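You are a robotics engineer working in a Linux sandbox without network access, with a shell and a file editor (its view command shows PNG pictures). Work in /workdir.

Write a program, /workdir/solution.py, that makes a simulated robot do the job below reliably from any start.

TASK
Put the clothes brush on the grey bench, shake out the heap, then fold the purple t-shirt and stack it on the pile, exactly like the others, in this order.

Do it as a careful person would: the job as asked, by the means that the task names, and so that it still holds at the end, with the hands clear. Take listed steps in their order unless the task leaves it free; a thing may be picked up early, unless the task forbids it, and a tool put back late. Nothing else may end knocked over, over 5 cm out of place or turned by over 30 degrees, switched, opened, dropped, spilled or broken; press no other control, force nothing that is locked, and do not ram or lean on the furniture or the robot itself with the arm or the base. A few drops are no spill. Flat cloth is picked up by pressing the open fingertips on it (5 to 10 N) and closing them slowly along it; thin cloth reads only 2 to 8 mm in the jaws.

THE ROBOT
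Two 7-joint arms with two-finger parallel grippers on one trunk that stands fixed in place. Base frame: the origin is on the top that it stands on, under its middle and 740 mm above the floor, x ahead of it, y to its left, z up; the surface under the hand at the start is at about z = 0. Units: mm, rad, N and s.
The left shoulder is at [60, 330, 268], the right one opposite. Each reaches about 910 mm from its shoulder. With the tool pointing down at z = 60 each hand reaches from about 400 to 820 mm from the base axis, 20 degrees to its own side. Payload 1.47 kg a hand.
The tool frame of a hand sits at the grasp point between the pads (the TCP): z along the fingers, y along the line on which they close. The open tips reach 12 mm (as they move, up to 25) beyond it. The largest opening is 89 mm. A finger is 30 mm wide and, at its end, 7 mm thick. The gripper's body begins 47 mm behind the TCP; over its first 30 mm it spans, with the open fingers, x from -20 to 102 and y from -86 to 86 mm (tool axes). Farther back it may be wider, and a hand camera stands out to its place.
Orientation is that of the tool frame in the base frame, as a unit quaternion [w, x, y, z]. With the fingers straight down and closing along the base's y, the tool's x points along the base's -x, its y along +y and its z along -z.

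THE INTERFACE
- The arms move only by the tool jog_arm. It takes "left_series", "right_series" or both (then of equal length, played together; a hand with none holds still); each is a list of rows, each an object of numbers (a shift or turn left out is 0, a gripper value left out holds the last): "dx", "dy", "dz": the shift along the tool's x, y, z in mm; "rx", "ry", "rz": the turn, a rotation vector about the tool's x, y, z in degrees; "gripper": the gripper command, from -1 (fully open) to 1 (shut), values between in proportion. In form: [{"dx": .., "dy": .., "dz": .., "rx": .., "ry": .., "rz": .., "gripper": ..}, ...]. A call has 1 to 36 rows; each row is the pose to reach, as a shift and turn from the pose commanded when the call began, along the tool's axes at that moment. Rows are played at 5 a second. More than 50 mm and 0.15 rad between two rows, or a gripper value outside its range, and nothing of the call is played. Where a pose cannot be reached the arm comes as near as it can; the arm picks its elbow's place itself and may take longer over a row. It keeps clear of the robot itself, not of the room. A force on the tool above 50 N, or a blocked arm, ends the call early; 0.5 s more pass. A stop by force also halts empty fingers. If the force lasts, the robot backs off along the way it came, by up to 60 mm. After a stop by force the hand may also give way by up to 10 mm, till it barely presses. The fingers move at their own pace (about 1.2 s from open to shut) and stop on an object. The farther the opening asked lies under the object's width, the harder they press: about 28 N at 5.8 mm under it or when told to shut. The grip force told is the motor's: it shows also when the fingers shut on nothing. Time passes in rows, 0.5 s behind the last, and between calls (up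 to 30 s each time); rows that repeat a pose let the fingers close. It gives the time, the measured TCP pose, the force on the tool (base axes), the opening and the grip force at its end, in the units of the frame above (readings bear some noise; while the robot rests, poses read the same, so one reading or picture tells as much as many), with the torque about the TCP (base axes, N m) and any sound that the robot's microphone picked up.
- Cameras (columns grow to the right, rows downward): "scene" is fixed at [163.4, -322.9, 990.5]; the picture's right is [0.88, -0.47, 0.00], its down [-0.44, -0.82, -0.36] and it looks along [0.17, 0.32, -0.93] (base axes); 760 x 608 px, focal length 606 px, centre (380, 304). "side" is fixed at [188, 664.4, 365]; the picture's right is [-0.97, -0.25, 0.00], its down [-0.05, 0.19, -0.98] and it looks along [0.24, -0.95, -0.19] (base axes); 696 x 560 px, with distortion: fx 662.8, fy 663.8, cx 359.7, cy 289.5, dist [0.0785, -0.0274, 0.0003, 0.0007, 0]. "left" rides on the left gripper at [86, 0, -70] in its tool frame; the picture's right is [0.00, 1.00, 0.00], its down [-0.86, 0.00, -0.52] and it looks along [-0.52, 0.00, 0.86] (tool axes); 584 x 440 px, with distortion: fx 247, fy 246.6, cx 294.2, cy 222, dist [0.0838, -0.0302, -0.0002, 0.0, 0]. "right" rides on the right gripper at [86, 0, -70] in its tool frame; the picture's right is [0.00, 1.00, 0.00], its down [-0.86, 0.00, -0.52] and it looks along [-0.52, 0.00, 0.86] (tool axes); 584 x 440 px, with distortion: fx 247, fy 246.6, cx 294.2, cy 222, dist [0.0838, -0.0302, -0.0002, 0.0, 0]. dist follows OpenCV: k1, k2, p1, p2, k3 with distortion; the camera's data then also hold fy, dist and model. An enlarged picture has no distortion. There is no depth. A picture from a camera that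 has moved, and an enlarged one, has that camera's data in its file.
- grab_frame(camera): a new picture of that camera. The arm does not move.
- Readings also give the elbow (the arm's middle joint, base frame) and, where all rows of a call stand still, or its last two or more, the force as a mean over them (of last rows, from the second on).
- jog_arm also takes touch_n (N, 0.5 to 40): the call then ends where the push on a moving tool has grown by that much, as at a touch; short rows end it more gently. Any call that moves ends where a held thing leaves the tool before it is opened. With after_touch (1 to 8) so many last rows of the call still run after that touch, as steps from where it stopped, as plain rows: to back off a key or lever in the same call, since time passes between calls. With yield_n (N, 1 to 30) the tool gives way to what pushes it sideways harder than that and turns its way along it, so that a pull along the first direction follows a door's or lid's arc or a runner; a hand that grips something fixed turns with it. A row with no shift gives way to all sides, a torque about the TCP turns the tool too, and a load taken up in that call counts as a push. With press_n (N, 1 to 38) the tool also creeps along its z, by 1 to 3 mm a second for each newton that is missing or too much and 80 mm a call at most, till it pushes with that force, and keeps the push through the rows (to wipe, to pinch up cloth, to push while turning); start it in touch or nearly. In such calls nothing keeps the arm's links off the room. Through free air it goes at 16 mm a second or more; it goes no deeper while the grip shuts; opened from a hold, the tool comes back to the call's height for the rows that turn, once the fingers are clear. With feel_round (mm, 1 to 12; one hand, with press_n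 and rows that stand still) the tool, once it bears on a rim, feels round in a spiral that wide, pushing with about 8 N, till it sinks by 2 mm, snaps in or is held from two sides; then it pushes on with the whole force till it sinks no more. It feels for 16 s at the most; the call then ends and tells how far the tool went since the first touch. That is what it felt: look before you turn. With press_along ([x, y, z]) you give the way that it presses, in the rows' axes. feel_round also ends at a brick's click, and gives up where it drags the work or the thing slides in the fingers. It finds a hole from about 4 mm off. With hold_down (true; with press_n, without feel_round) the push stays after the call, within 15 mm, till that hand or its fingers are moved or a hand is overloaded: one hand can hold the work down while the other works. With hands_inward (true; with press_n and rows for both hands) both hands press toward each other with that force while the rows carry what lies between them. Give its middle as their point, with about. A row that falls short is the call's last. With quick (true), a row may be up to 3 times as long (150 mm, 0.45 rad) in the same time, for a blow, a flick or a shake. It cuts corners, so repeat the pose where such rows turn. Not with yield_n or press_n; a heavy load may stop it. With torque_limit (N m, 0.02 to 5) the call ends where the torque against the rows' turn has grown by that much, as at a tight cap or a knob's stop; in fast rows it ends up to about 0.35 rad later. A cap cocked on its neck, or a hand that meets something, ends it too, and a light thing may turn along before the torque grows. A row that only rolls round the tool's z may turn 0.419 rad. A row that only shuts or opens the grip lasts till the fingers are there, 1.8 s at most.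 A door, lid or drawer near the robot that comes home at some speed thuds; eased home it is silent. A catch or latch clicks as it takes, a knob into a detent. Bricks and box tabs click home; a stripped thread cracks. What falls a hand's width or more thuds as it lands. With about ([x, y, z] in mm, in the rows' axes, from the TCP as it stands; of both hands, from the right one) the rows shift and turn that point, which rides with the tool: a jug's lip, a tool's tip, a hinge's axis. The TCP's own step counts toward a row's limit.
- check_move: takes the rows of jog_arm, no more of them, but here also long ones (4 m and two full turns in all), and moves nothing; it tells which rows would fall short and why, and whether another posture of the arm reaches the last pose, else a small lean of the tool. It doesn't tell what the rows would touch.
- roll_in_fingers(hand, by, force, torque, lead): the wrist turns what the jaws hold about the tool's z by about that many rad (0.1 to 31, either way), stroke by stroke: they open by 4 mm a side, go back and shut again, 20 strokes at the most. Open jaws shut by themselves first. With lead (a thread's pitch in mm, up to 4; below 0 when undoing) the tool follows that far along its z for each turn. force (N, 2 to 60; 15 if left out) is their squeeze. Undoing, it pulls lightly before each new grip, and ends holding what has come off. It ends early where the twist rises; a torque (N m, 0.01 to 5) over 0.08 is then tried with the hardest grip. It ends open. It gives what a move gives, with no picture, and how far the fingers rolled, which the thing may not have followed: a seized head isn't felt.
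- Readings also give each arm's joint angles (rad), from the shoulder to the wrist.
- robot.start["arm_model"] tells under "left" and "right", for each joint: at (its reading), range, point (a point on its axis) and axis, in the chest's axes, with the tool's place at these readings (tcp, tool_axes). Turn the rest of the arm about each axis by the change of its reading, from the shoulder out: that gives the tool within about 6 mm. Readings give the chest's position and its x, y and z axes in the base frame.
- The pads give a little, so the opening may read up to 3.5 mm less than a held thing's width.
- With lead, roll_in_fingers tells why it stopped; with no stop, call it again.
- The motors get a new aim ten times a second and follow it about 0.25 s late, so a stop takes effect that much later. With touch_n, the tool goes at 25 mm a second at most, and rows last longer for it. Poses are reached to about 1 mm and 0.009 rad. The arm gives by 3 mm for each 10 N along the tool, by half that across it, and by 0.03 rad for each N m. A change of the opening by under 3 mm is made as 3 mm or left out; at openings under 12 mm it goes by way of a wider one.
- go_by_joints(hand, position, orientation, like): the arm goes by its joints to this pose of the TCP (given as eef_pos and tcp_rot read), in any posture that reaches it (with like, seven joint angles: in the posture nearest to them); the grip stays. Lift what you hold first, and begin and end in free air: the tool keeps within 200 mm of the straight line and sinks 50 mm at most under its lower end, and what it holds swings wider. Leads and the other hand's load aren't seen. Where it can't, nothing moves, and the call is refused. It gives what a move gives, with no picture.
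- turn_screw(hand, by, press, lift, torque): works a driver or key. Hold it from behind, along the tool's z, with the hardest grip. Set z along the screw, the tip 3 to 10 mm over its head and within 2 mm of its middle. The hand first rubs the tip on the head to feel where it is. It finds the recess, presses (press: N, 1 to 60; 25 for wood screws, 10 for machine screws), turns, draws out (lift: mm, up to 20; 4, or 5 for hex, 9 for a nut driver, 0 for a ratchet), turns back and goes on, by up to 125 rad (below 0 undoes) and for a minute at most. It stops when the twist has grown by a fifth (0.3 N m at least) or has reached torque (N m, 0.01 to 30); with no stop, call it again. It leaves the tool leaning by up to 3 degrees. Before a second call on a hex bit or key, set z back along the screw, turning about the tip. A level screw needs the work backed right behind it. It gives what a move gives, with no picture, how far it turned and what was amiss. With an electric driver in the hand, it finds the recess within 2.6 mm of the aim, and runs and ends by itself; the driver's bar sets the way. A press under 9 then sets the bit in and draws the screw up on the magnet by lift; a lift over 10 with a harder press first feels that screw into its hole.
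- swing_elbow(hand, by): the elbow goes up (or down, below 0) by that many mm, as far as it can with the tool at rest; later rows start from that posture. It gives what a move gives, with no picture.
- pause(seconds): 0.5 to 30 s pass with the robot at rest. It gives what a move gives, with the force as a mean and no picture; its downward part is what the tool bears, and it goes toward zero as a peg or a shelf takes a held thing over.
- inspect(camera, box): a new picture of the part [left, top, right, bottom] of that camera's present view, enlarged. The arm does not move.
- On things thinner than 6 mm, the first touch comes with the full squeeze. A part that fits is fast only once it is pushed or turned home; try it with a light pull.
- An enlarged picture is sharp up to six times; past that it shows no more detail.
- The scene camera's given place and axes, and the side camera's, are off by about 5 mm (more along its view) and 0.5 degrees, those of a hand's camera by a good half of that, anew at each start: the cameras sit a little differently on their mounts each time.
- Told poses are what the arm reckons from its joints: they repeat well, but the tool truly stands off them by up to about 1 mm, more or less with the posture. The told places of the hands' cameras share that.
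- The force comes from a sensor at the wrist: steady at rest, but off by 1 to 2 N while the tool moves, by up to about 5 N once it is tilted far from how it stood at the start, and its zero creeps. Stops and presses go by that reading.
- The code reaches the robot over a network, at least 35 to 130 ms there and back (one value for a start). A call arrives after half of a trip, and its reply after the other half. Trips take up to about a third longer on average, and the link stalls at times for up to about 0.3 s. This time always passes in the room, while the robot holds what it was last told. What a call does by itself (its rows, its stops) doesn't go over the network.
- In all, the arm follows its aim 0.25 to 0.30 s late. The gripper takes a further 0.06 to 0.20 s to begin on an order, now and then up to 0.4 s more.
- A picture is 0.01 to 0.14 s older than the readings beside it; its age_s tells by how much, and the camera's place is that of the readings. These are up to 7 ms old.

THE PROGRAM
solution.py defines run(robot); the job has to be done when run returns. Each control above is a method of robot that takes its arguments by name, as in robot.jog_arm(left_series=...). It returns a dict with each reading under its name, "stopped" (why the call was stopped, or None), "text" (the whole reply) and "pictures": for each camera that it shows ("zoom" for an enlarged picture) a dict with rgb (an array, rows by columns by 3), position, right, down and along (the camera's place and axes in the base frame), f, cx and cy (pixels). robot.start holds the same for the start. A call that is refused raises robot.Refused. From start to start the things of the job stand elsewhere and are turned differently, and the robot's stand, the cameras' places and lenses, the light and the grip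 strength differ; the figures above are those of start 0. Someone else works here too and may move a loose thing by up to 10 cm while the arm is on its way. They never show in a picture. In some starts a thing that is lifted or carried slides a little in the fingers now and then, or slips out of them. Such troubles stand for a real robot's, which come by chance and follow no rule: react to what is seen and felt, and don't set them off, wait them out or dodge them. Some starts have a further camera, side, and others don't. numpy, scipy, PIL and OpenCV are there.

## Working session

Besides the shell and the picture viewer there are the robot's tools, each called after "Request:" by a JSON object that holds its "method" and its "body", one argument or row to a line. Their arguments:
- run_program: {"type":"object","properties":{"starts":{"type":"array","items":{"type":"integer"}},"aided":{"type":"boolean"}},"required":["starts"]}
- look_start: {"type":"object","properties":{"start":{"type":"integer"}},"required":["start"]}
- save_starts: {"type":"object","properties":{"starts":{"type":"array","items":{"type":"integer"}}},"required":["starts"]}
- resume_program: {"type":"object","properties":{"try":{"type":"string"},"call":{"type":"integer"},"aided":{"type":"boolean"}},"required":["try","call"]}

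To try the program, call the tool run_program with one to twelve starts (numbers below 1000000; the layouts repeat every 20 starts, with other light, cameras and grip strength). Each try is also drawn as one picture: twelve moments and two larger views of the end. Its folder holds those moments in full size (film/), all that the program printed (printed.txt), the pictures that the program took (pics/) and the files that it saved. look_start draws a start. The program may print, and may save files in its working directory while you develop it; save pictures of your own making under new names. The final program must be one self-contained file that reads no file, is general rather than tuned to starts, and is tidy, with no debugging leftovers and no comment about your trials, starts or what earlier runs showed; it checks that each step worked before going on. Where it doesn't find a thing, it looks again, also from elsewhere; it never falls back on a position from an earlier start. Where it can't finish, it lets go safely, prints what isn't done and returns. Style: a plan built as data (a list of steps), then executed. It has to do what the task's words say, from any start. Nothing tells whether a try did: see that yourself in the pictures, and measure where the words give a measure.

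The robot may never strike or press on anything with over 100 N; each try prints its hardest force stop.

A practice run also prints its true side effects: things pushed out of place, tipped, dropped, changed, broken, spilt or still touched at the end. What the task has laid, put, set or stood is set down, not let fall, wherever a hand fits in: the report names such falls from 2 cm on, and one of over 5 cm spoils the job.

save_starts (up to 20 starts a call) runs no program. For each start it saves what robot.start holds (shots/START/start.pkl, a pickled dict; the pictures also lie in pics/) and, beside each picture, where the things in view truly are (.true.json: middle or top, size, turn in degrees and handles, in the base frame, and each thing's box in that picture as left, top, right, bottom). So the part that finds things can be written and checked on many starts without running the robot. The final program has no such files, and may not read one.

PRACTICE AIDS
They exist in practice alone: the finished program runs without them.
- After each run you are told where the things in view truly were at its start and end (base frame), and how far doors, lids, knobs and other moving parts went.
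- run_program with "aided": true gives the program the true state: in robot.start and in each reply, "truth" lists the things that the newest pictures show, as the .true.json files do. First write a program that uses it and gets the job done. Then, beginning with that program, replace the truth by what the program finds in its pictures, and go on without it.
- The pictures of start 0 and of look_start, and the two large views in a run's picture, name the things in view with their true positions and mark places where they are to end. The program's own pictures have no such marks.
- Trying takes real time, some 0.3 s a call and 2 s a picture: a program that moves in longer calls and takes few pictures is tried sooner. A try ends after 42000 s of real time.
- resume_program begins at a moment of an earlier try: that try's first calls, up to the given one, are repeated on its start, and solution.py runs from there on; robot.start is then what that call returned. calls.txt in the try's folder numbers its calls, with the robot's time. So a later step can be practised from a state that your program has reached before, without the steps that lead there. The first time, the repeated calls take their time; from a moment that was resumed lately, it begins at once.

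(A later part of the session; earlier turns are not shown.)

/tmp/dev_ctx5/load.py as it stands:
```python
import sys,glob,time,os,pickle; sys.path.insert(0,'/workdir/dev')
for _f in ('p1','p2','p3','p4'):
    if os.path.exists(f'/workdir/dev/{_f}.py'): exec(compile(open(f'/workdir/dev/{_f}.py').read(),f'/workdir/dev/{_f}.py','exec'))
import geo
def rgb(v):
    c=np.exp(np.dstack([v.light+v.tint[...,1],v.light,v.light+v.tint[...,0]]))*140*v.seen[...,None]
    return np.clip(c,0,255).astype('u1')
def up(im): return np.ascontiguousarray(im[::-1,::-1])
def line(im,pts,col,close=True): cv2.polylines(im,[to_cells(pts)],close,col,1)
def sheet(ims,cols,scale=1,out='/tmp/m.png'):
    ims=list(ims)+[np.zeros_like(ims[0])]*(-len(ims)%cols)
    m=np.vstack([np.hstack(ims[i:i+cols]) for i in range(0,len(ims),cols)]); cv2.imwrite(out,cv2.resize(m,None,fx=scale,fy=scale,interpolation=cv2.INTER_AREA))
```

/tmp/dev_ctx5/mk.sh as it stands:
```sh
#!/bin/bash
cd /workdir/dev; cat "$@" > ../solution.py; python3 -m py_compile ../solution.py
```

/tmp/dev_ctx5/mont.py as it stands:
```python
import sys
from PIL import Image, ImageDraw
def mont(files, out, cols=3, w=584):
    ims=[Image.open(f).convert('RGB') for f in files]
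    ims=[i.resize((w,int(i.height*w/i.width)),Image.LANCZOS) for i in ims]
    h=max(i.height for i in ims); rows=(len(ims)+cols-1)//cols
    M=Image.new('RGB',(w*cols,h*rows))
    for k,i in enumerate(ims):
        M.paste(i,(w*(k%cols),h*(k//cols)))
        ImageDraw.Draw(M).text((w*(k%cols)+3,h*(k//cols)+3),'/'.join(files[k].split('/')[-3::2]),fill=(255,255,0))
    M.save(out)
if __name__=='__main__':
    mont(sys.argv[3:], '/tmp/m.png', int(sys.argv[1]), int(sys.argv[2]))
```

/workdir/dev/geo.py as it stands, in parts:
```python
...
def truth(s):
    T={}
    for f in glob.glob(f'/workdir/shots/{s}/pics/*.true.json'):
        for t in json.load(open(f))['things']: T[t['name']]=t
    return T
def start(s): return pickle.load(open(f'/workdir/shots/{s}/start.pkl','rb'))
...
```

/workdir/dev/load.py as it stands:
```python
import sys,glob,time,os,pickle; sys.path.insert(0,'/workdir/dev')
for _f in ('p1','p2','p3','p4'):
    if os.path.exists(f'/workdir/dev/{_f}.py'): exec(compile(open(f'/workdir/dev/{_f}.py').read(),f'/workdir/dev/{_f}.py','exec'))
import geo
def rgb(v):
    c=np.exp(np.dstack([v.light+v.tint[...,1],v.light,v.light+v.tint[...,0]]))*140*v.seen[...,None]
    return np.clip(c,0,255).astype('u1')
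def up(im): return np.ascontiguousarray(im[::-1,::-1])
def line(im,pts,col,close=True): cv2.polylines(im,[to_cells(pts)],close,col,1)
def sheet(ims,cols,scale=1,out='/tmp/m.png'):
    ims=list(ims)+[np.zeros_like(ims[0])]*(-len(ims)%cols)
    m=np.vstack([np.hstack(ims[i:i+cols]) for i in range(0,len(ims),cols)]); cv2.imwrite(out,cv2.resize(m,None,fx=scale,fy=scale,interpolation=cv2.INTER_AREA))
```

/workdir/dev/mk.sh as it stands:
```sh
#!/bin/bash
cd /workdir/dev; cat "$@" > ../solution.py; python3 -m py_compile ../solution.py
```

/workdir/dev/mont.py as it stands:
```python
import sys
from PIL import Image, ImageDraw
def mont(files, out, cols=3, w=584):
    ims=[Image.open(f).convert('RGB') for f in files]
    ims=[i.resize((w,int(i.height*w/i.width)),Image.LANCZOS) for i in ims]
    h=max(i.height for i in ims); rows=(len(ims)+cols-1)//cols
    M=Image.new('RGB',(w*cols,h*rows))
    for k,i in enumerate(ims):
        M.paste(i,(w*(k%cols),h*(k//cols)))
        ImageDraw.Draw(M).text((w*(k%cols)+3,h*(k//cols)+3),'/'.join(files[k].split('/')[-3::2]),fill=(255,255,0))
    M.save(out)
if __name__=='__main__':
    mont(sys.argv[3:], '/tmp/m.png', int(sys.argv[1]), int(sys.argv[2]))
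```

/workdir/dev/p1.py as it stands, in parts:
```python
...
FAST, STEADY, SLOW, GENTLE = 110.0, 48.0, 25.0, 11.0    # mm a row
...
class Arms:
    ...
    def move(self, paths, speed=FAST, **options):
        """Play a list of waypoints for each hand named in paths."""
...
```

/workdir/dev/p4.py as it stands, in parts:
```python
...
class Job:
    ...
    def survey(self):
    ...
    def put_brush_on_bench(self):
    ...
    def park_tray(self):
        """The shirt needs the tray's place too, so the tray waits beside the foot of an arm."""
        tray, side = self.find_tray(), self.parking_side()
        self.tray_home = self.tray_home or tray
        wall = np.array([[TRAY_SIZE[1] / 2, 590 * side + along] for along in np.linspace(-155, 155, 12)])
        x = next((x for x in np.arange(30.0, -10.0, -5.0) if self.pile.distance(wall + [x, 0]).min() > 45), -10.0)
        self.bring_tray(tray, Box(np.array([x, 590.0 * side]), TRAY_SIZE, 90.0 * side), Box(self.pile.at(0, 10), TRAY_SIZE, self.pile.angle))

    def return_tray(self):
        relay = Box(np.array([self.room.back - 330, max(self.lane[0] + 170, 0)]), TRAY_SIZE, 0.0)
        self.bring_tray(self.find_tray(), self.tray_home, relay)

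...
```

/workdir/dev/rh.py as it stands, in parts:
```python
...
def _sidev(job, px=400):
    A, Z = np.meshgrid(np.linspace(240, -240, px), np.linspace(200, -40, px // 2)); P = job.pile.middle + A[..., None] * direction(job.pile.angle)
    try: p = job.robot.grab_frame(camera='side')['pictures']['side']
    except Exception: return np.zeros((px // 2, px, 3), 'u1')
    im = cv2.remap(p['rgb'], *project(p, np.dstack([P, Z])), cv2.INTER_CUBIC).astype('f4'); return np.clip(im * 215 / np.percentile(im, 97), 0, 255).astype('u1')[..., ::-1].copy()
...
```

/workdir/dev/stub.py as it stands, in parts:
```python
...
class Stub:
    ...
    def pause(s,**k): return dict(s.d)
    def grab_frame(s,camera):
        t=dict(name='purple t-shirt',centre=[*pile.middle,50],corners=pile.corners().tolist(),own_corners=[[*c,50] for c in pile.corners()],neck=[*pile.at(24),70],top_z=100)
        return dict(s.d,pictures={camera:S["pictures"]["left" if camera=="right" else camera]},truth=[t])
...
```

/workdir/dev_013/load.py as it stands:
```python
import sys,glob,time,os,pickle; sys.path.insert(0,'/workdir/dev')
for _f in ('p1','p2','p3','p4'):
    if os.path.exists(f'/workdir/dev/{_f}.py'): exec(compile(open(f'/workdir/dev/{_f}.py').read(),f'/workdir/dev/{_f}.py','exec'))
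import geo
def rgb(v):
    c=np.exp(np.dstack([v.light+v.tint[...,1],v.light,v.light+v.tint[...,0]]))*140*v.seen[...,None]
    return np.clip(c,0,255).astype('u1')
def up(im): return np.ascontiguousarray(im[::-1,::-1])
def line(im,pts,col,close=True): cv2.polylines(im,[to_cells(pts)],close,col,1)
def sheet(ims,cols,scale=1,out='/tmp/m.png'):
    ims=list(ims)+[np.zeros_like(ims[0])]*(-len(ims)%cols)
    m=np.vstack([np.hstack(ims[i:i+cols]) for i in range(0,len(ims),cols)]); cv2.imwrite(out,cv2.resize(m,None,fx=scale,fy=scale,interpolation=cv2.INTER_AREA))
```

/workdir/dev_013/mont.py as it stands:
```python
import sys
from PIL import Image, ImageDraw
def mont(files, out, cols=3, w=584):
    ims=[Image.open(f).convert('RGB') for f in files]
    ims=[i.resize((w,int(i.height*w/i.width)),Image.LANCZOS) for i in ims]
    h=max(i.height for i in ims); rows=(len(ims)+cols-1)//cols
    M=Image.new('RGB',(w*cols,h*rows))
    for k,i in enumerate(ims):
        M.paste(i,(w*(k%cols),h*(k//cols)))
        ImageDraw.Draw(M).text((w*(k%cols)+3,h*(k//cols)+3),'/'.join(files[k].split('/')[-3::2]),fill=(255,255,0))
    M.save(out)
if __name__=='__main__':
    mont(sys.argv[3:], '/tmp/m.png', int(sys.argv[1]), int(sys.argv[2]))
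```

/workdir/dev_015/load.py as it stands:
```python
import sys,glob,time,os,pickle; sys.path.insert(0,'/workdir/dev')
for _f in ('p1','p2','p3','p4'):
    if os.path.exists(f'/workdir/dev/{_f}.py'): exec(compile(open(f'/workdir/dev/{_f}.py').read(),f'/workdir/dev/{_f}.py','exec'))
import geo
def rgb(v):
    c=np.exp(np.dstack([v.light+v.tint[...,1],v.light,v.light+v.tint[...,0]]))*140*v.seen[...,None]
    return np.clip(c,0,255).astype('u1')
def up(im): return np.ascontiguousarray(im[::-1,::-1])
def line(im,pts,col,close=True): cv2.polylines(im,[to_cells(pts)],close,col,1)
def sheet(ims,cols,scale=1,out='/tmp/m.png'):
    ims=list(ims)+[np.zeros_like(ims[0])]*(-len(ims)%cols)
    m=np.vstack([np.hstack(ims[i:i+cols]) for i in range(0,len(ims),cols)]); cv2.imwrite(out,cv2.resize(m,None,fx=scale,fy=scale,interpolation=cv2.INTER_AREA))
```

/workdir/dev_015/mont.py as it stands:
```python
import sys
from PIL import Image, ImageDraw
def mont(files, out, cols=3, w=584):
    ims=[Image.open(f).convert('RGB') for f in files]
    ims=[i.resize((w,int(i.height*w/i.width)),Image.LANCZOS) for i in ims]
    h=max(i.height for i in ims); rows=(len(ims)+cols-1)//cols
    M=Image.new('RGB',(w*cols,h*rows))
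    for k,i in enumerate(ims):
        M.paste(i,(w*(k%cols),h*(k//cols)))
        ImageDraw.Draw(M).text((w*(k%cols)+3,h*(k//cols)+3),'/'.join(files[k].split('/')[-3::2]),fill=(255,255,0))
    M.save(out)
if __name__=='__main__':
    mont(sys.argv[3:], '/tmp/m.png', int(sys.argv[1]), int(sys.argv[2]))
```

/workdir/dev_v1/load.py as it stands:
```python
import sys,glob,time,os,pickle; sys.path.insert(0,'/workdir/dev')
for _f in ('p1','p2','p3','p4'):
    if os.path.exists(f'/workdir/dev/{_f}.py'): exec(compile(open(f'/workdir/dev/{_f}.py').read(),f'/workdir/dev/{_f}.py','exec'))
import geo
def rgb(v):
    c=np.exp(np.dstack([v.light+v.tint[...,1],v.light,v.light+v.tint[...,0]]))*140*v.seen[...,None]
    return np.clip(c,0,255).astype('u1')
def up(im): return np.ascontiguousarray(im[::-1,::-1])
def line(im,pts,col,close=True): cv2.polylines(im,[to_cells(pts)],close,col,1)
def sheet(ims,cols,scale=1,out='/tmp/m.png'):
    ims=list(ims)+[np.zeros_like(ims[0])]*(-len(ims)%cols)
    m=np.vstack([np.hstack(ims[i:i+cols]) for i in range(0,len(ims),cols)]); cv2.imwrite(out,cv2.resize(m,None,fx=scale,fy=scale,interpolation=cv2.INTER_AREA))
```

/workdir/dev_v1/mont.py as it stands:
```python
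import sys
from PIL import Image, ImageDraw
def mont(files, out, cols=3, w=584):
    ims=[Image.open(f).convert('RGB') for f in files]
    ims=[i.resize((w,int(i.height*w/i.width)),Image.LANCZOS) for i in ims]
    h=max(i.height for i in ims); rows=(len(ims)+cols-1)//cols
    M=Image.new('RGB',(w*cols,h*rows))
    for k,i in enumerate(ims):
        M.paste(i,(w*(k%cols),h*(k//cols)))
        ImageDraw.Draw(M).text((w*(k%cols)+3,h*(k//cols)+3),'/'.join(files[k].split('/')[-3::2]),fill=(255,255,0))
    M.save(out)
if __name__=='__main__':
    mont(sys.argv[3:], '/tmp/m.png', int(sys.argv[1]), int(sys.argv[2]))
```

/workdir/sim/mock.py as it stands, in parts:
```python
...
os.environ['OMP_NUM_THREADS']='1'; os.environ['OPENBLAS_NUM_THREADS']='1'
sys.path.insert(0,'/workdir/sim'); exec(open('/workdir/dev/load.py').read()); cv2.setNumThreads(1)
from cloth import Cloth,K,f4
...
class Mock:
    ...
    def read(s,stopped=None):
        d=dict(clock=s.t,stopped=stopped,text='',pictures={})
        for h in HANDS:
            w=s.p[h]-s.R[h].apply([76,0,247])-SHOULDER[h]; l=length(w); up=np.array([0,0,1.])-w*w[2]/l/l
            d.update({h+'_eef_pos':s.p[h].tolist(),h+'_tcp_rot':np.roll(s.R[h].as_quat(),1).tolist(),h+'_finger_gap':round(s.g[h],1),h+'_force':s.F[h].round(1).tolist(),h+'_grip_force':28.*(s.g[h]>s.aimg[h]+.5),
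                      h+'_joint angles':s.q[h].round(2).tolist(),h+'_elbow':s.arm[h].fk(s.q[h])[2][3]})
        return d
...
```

View /workdir/runs/017_start65/film.png

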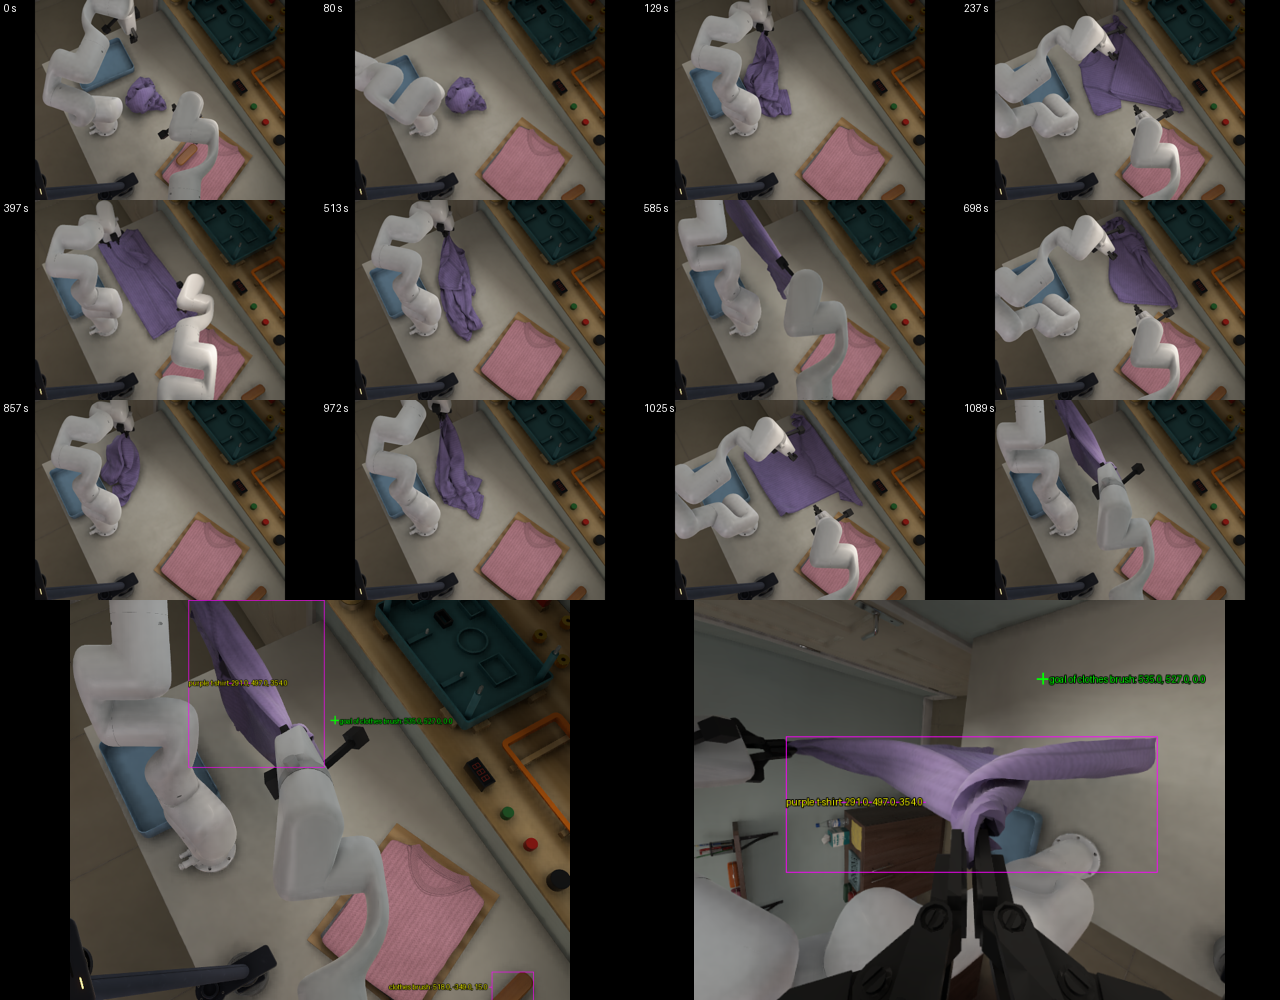

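```bash
cd /workdir && python3 dev/mont.py 2 700 shots/5/pics/000_side.png shots/4/pics/000_s*.png shots/11/pics/000_si*.png; ls shots/{4,5,9,11,16}/pics/*side.png; cat shots/5/pics/000_side.json
```

```text
shots/11/pics/000_side.png
shots/16/pics/000_side.png
shots/4/pics/000_side.png
shots/5/pics/000_side.png
shots/9/pics/000_side.png
{"position": [-55.3, 917.4, 561.2], "right": [-0.7818, -0.6235, 0.0], "down": [-0.2675, 0.3354, -0.9033], "along": [0.5632, -0.7062, -0.429], "f": 758.3, "cx": 359.7, "cy": 289.5, "fy": 759.5, "dist": [0.0785, -0.0274, 0.0003, 0.0007, 0], "model": "radial", "age_s": 0.03}
```

View /tmp/m.png

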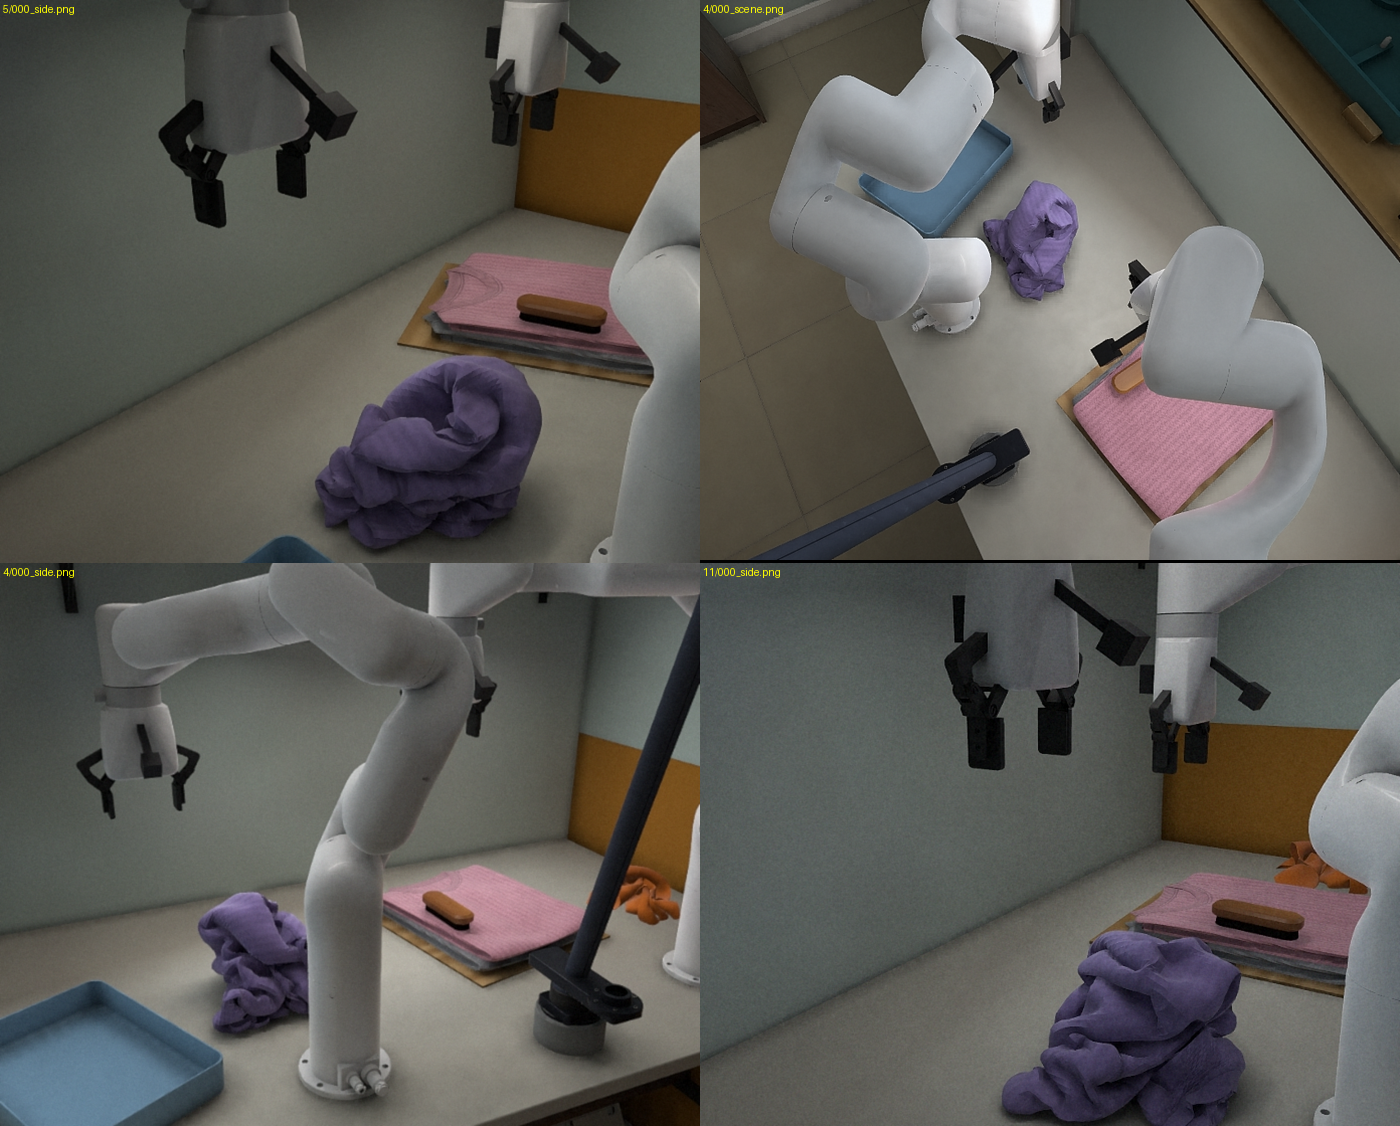

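```bash
cd /workdir && cat > /tmp/t2.py <<'E'
exec(open('/workdir/dev/load.py').read())
ims=[]
for n in range(20):
    S=geo.start(n); T=geo.truth(n); cx,cy=T['grey bench']['top'][:2]
    p=S['pictures']['right']; im=np.clip(p['rgb'].astype('f4')*200/np.percentile(p['rgb'],97),0,255).astype('u1')[...,::-1].copy(); im=cv2.resize(im,(350,264)); cv2.putText(im,f'{n} {cy:.0f} {np.round(p["position"][:2])}',(3,14),0,.5,(0,255,255)); ims.append(im)
sheet(ims,5)
E
python3 /tmp/t2.py; tail -c 1500 runs/017_start61/printed.txt; grep -n "carry_tray" runs/017_start61/log.txt
```

```text
done: look over the bench
done: put the brush on the bench
done: make room
done: shake out the heap
could not spread the shirt: no corners of the shirt can be made out that would bring its hem to the right
done: shake out the heap
could not spread the shirt: no corners of the shirt can be made out that would bring its hem to the right
done: shake out the heap
could not spread the shirt: no corners of the shirt can be made out that would bring its hem to the right
done: shake out the heap
could not spread the shirt: no corners of the shirt can be made out that would bring its hem to the right
could not shake out the heap: the shirt does not hang loose
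done: shake out the heap
done: spread the shirt
done: fold the first side
done: fold the second side
done: check the folded sides
done: take the hem
done: fold the hem over
done: check the folded shirt
done: take the folded shirt
done: stack it on the pile
limit
31:  44.7 > carry_tray (Box([398.5, 205.8], (310.0, 230.0), -3.0), Box([30.0, -590.0], (310.0, 230.0), -90.0)) 
```

View /tmp/m.png

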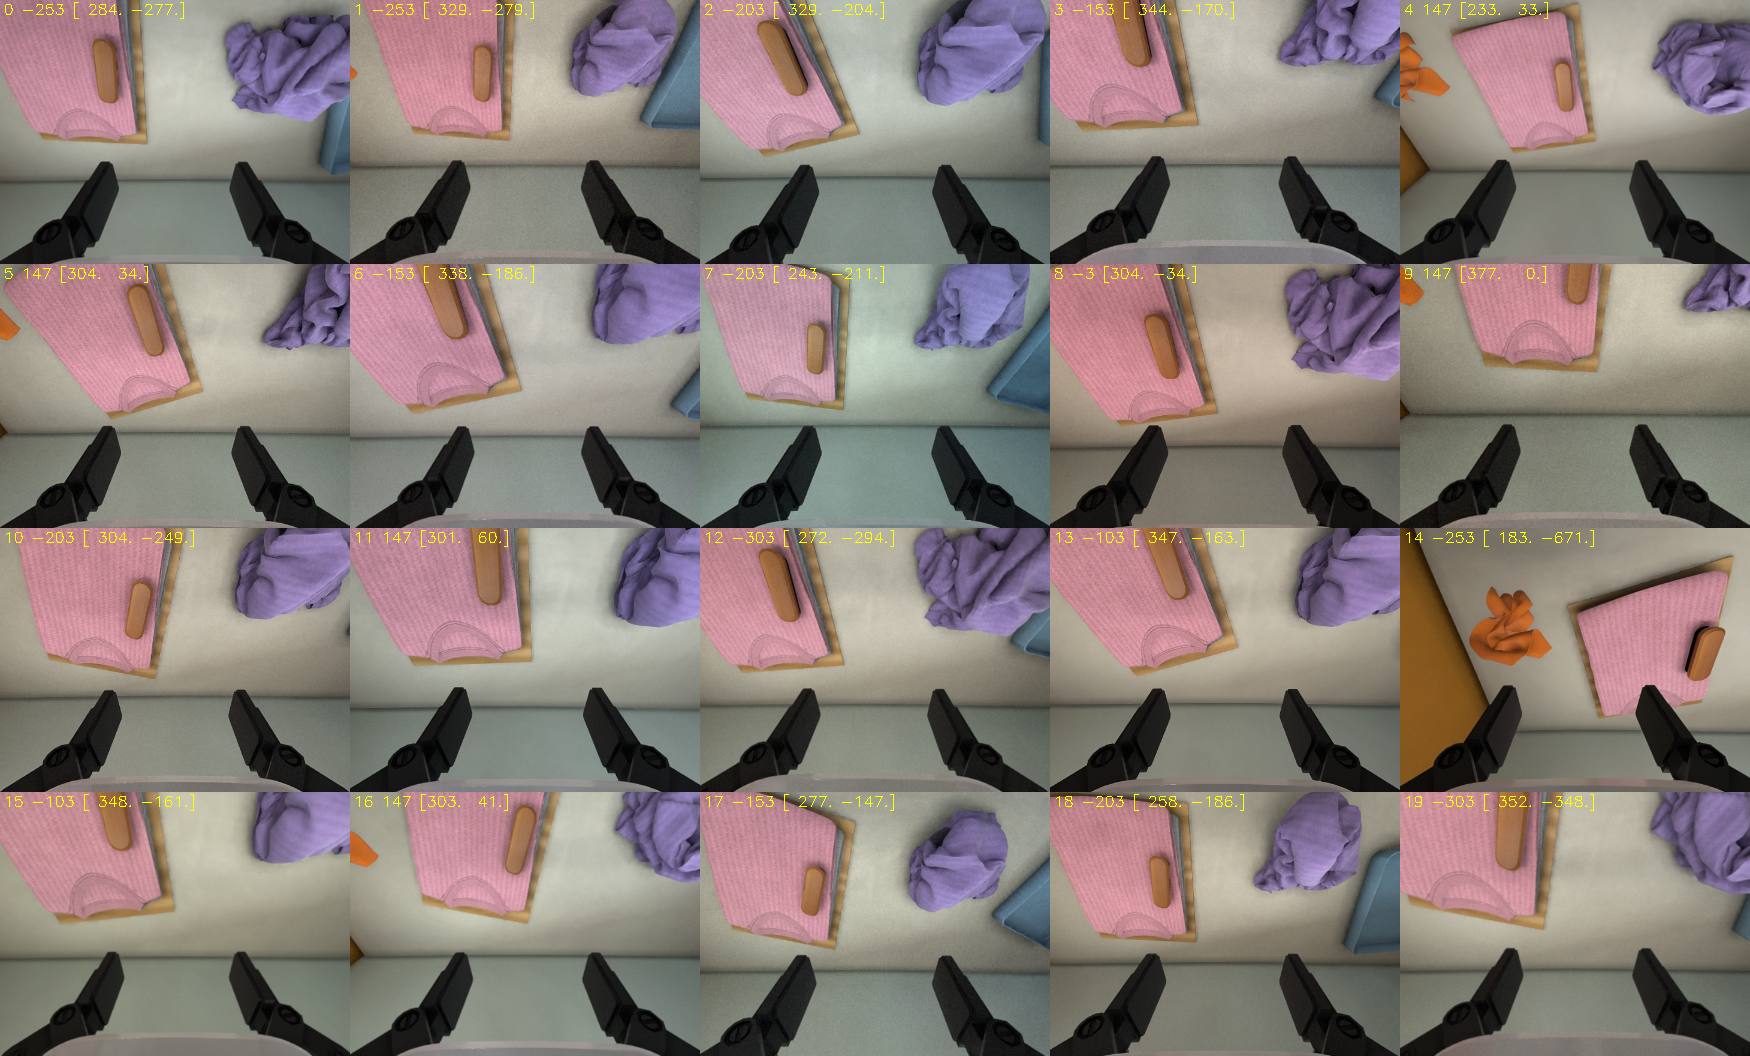

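View /workdir/runs/017_start61/film.png

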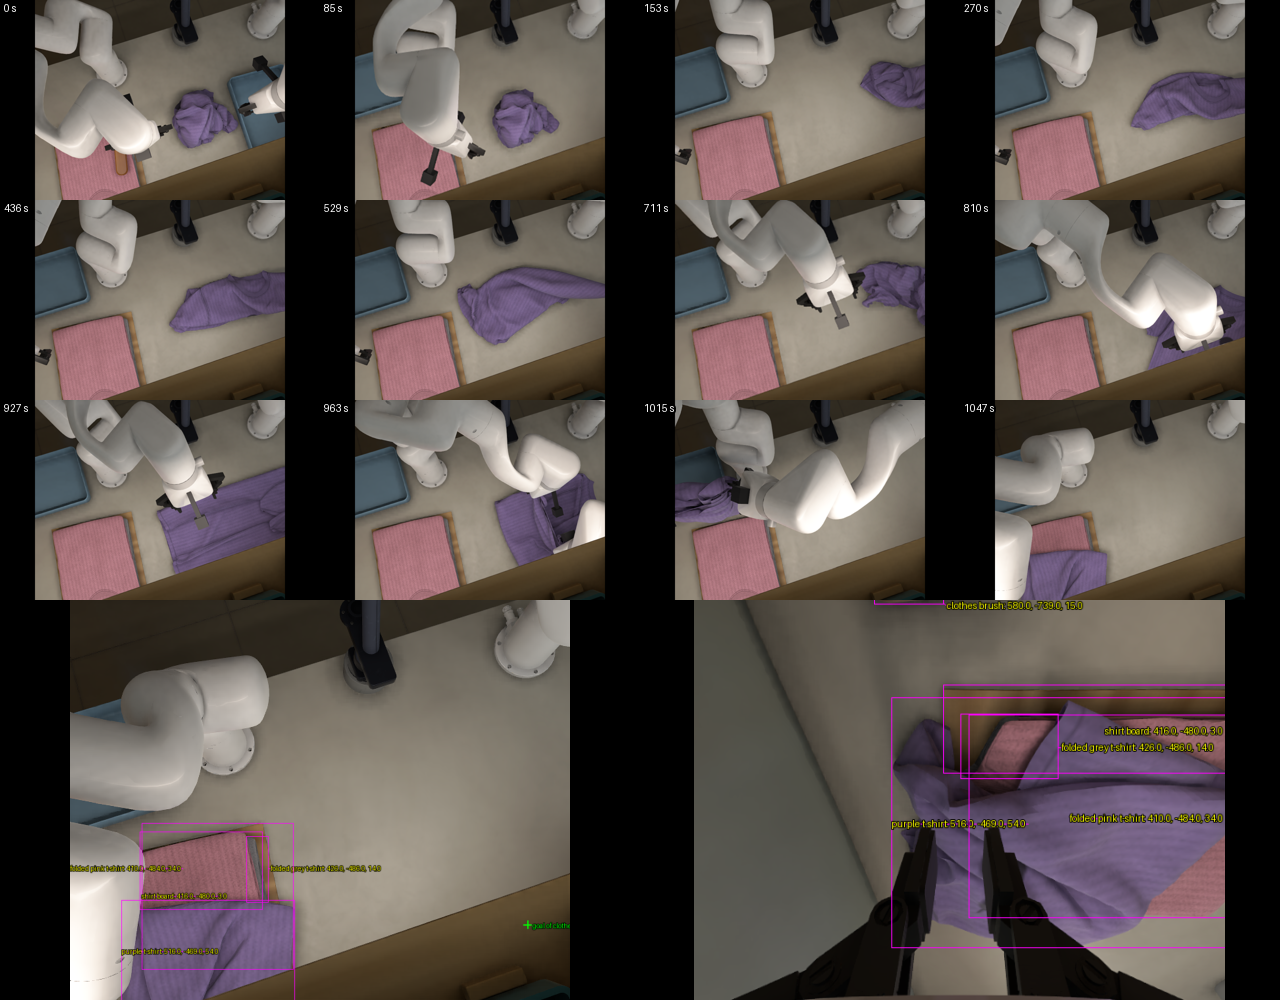

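```bash
cd /workdir && grep -rl "basket" --include=* . 2>/dev/null | head -20; ls -d runs/*start{1,21,41,61,81} ; ls runs/013_start21 | grep -v -E '^[ds][0-9]+'; python3 dev/mont.py 2 700 shots/1/pics/000_*.png
```

```text
runs/006_start1
runs/009_start1
runs/010_start1
runs/012_start1
runs/013_start21
runs/014_start1
runs/016_start1
runs/017_start61
calls.txt
film.png
log.txt
printed.txt
solution.pyls: cannot access 'runs/*start41': No such file or directory
ls: cannot access 'runs/*start81': No such file or directory
```

View /tmp/m.png

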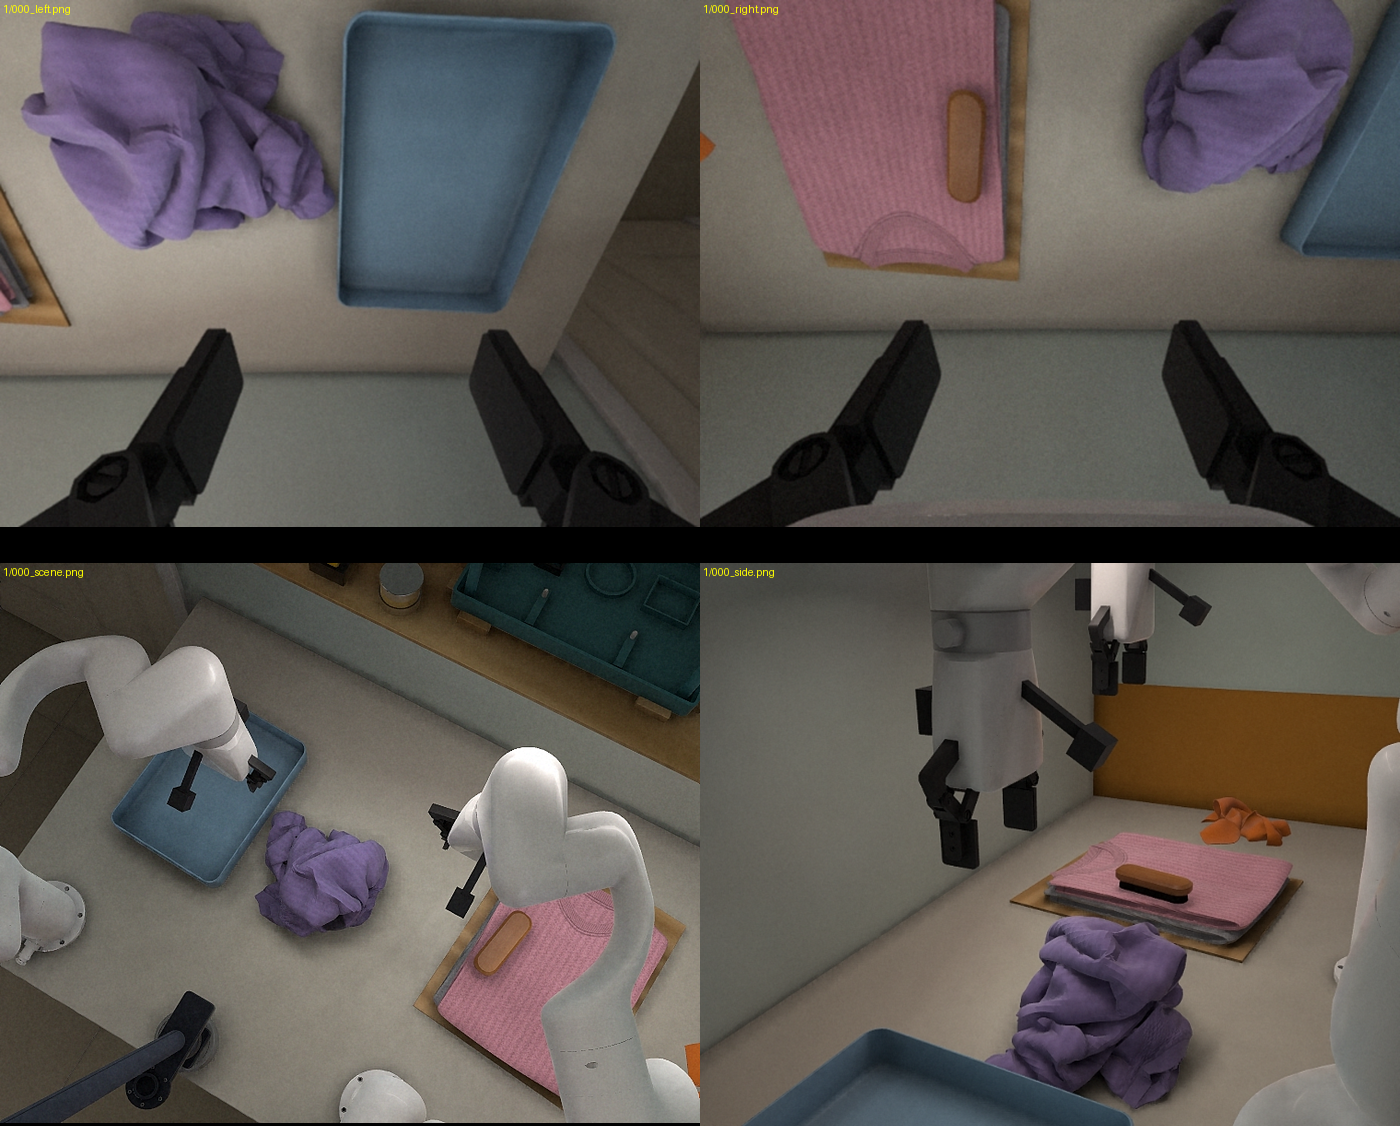

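```bash
cd /workdir && cat > dev/e12.py <<'E'

def run(robot):
    import os, re
    no = int(re.findall(r'\d+', os.getcwd())[-1]); job = Job(robot)
    if no == 1:
        robot.pause(seconds=30); return
    job.survey()
    if no == 61:
        job.put_brush_on_bench(); job.park_tray(); job.return_tray(); return
    ims = []
    for hand, place, heading, tilt in (('left', [270, 640], 90, 60), ('left', [100, 700], 150, 60), ('left', [-150, 600], 200, 50), ('left', [300, 600], 0, -20), ('left', [300, 640], 90, -10),
                                       ('right', [200, -640], -100, 30), ('right', [-100, -640], -170, 50), ('right', [300, -560], 0, -20)):
        try:
            job.arms.move({hand: [{'place': place, 'z': 420, 'heading': heading, 'tilt': tilt}]}, speed=STEADY)
        except Exception as e: print(e)
        r = robot.grab_frame(camera=hand); ims.append(cv2.resize(r['pictures'][hand]['rgb'][..., ::-1], (438, 330)))
        print([(t['name'], t.get('centre'), t.get('size')) for t in r.get('truth', []) if 'basket' in t['name']])
        job.arms.move({hand: [{'tilt': 0}]}, speed=STEADY)
    cv2.imwrite('around.png', np.vstack([np.hstack(ims[:4]), np.hstack(ims[4:])]))
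E
bash dev/mk.sh p1.py p2.py p3.py p4.py e12.py
```

```text
(no output)
```

Request:
{"method": "run_program", "body": {
  "starts": [1,21,61],
  "aided": true
}}

```text
start 1: the program ran to its end; ended at 31 s after 1 calls; force stops 0; side effects: none; picture: runs/023_start1/film.png
truly, at the start (base frame, mm): clothes brush middle [396.0, -383.0, 59.0], turned -11.0 degrees; grey bench top [345.0, -253.0, 0.0], turned -90.0 degrees; purple t-shirt middle [353.0, -65.0, 44.0], its own corners (two of the hem, then the upper outer ends) [[447.0, -58.0, 3.0], [343.0, -84.0, 2.0], [434.0, 59.0, 12.0], [422.0, -125.0, 1.0]], the middle of its top edge [244.0, -34.0, 4.0], 12% lying open; laundry tray middle [401.0, 203.0, 25.0], turned 177.0 degrees; folded pink t-shirt middle [409.0, -484.0, 34.0], turned -94.0 degrees; folded grey t-shirt middle [426.0, -486.0, 14.0], turned -97.0 degrees; shirt board middle [416.0, -480.0, 3.0], turned -95.0 degrees
truly, at the end (base frame, mm): clothes brush middle [396.0, -383.0, 59.0], turned -11.0 degrees; grey bench top [345.0, -253.0, 0.0], turned -90.0 degrees; purple t-shirt middle [353.0, -65.0, 44.0], its own corners (two of the hem, then the upper outer ends) [[447.0, -58.0, 3.0], [343.0, -84.0, 2.0], [434.0, 59.0, 12.0], [422.0, -125.0, 1.0]], the middle of its top edge [244.0, -34.0, 4.0], 12% lying open; laundry tray middle [401.0, 203.0, 25.0], turned 177.0 degrees; folded pink t-shirt middle [409.0, -484.0, 34.0], turned -94.0 degrees; folded grey t-shirt middle [426.0, -486.0, 14.0], turned -97.0 degrees; shirt board middle [416.0, -480.0, 3.0], turned -95.0 degrees

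start 21: the program ran to its end; ended at 57 s after 34 calls; force stops 0; side effects: none; picture: runs/023_start21/film.png
truly, at the start (base frame, mm): clothes brush middle [396.0, -383.0, 59.0], turned -11.0 degrees; grey bench top [345.0, -253.0, 0.0], turned -90.0 degrees; purple t-shirt middle [353.0, -65.0, 44.0], its own corners (two of the hem, then the upper outer ends) [[447.0, -58.0, 3.0], [343.0, -84.0, 2.0], [434.0, 59.0, 12.0], [422.0, -125.0, 1.0]], the middle of its top edge [244.0, -34.0, 4.0], 12% lying open; folded pink t-shirt middle [409.0, -484.0, 34.0], turned -94.0 degrees; folded grey t-shirt middle [426.0, -486.0, 14.0], turned -97.0 degrees; laundry tray middle [401.0, 203.0, 25.0], turned 177.0 degrees; shirt board middle [416.0, -480.0, 3.0], turned -95.0 degrees
truly, at the end (base frame, mm): clothes brush middle [396.0, -383.0, 59.0], turned -11.0 degrees; grey bench top [345.0, -253.0, 0.0], turned -90.0 degrees; purple t-shirt middle [353.0, -65.0, 44.0], its own corners (two of the hem, then the upper outer ends) [[447.0, -58.0, 3.0], [343.0, -84.0, 2.0], [434.0, 59.0, 12.0], [422.0, -125.0, 1.0]], the middle of its top edge [244.0, -34.0, 4.0], 12% lying open; folded pink t-shirt middle [409.0, -484.0, 34.0], turned -94.0 degrees
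[]
[]
[]
[]
[]
[]
[]
[]

start 61: the program ran to its end; ended at 116 s after 53 calls; force stops 0; side effects: none; picture: runs/023_start61/film.png
truly, at the start (base frame, mm): clothes brush middle [396.0, -383.0, 59.0], turned -11.0 degrees; grey bench top [345.0, -253.0, 0.0], turned -90.0 degrees; purple t-shirt middle [353.0, -65.0, 44.0], its own corners (two of the hem, then the upper outer ends) [[447.0, -58.0, 3.0], [343.0, -84.0, 2.0], [434.0, 59.0, 12.0], [422.0, -125.0, 1.0]], the middle of its top edge [244.0, -34.0, 4.0], 12% lying open; folded pink t-shirt middle [409.0, -484.0, 34.0], turned -94.0 degrees; folded grey t-shirt middle [426.0, -486.0, 14.0], turned -97.0 degrees; laundry tray middle [401.0, 203.0, 25.0], turned 177.0 degrees; shirt board middle [416.0, -480.0, 3.0], turned -95.0 degrees
truly, at the end (base frame, mm): clothes brush middle [565.0, -738.0, 15.0], turned 0.0 degrees; grey bench top [345.0, -253.0, 0.0], turned -90.0 degrees; purple t-shirt middle [353.0, -65.0, 44.0], its own corners (two of the hem, then the upper outer ends) [[447.0, -58.0, 3.0], [343.0, -84.0, 2.0], [433.0, 64.0, 12.0], [422.0, -125.0, 1.0]], the middle of its top edge [244.0, -34.0, 4.0], 12% lying open; folded pink t-shirt middle [409.0, -484.0, 34.0], turned -94.0 degrees; folded grey t-shirt middle [426.0, -486.0, 14.0], turned -97.0 degrees; laundry tray middle [399.0, 207.0, 25.0], turned 177.0 degrees; shirt board middle [416.0, -480.0, 3.0], turned -95.0 degrees; orange cloth middle [357.0, -827.0, 20.0], its own corners [[300.0, -777.0, 1.0], [266.0, -842.0, 8.0], [453.0, -858.0, 1.0], [405.0, -735.0, 1.0]], 23% lying open
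```

View /workdir/runs/023_start21/around.png

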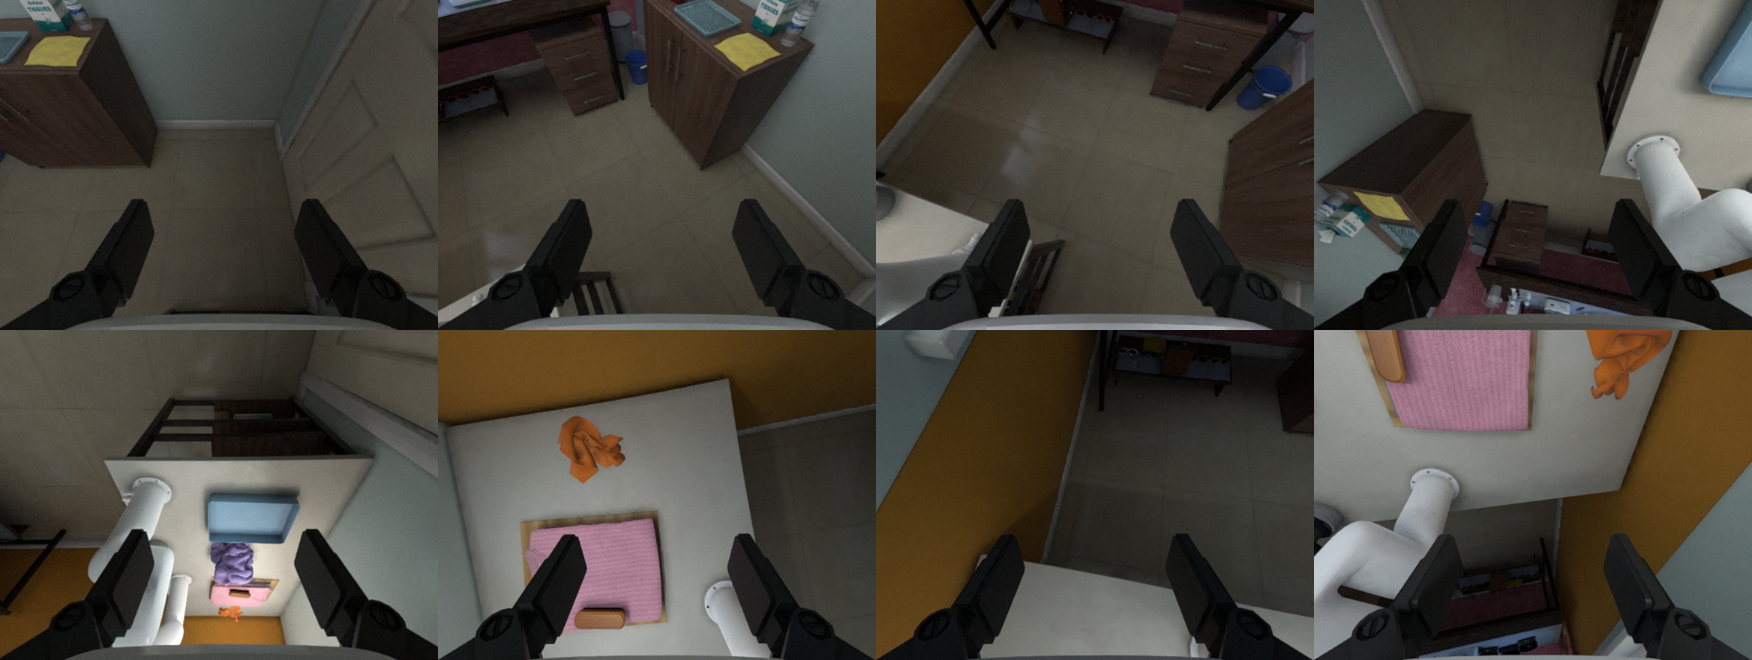

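```bash
cd /workdir && grep -n -i -E "blocked|stopped" runs/017_start61/log.txt runs/013_start21/log.txt | grep -v "changed by as much" | cut -c1-330; grep -n "shake_and_trail" -A2 runs/013_start21/log.txt | cut -c1-260 | head -12; cat runs/006_start1/printed.txt | head -40 | cut -c1-200
```

```text
runs/017_start61/log.txt:38:  64.6    TEXT ([-1.3, -0.7, -5.1]) {stopped: None, clock: 64.6, right joints allow a turn about the tool's z of: (4.2, -3.7)} clock: 64.6 / left_eef_pos: [269.3, 589.9, 332.0] / left_tcp_rot: [-0.001, 0.903, 0.431, 0.0] / left_force: [0.4, 0.3, 0.1] / left_torque: [-0.04, 0.06, 0.0] / left_finger_gap
runs/017_start61/log.txt:327: 556.9    TEXT ([14.9, 20.5, 16.4]) {stopped: None, clock: 556.9, left hand out of reach, approached as far as the arm can: row 6 (row 6: the arm would meet the other arm; short by 30.0 mm and 0.14 rad), left joints allow a turn about the tool's z of: (0.2, 0.0)} clock: 556.9 / left_eef_pos: [205.9, 
runs/017_start61/log.txt:437: 769.1    TEXT ([2.8, 1.4, -4.2]) {stopped: None, clock: 769.1, left joints allow a turn about the tool's z of: (4.4, -4.5)} clock: 769.1 / left_eef_pos: [362.1, 228.4, 386.7] / left_tcp_rot: [0.001, 0.979, -0.204, 0.012] / left_force: [-0.6, 0.4, -0.4] / left_torque: [-0.08, -0.09, -0.04] / left_fin
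runs/017_start61/log.txt:475: 827.5    TEXT ([-1.4, -0.1, -6.1]) {stopped: None, clock: 827.5, right joints allow a turn about the tool's z of: (3.8, -3.8)} clock: 827.5 / left_eef_pos: [292.2, 83.2, 27.2] / left_tcp_rot: [0.001, 0.988, -0.153, 0.001] / left_force: [-1.1, 0.9, 5.7] / left_torque: [0.0, -0.08, 0.01] / left_finger
runs/013_start21/log.txt:45:  71.9    TEXT ([-3.0, -2.1, 6.9]) {stopped: None, clock: 71.9, right joints allow a turn about the tool's z of: (3.5, -3.3)} clock: 71.9 / left_eef_pos: [271.4, 590.1, 329.9] / left_tcp_rot: [0.002, 0.901, 0.433, 0.0] / left_force: [-0.1, 0.0, -0.1] / left_torque: [-0.01, 0.0, 0.0] / left_finger_gap:
73: 116.8 > shake_and_trail (740, 160) 
74- 118.7   jog 6 {quick: True}  | l [320, -56, 378, -36, 0] gap 6.4 g13.9 F[0.0, 0.3, -0.7] e[155, 323, 550]
75- 126.5   jog 35 {quick: True}  | l [369, 298, 159, -6, 0] gap 6.4 g13.1 F[-0.6, -0.3, -0.1] e[-37, 231, 532]
--
77: 127.3 < shake_and_trail ([270.0, -150.0], [370.0, 297.5])
78: 127.3 SHOT 2 shake_and_trail
79- 131.7   jog 12 {quick: True}  | l [479, 318, 200, -6, 0] gap 60.1 g0.1 F[-0.2, 0.1, 0.1] e[66, 281, 562]
80- 133.9   jog 4 {quick: True}  | l [469, 321, 283, -2, 13] gap 88.8 g0.1 F[0.1, 0.1, 0.3] e[-7, 229, 540] | r [391, -253, 328, -18, 13] gap 88.8 g0.1 F[0.0, -0.1, 0.3] e[-88, -252, 515]
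--
97: 163.5 > shake_and_trail (840, 300) 
98- 172.1   jog 35 {quick: True}  | l [351, 190, 400, -32, 0] gap 4.4 g16.9 F[-0.3, 0.0, -0.6] e[-15, 365, 554]
99- 173.5   jog 4 {quick: True}  | l [369, 298, 300, -6, 0] gap 4.4 g17.3 F[-0.1, -0.7, -0.1] e[-50, 364, 542]
Traceback (most recent call last):
  File "solution.py", line 172, in run
    tip, into = tip_of(pts, [0, -1]); L = np.linalg.norm(tip - b.pos('left')[:2]) + 540; log('rope', L, tip)
                ~~~~~~^^^^^^^^^^^^^^
  File "solution.py", line 85, in tip_of
    d = unit(d); s = pts @ d; tip = pts[s > s.max() - 4].mean(0)
                                            ~~~~~^^
ValueError: zero-size array to reduction operation maximum which has no identity
```

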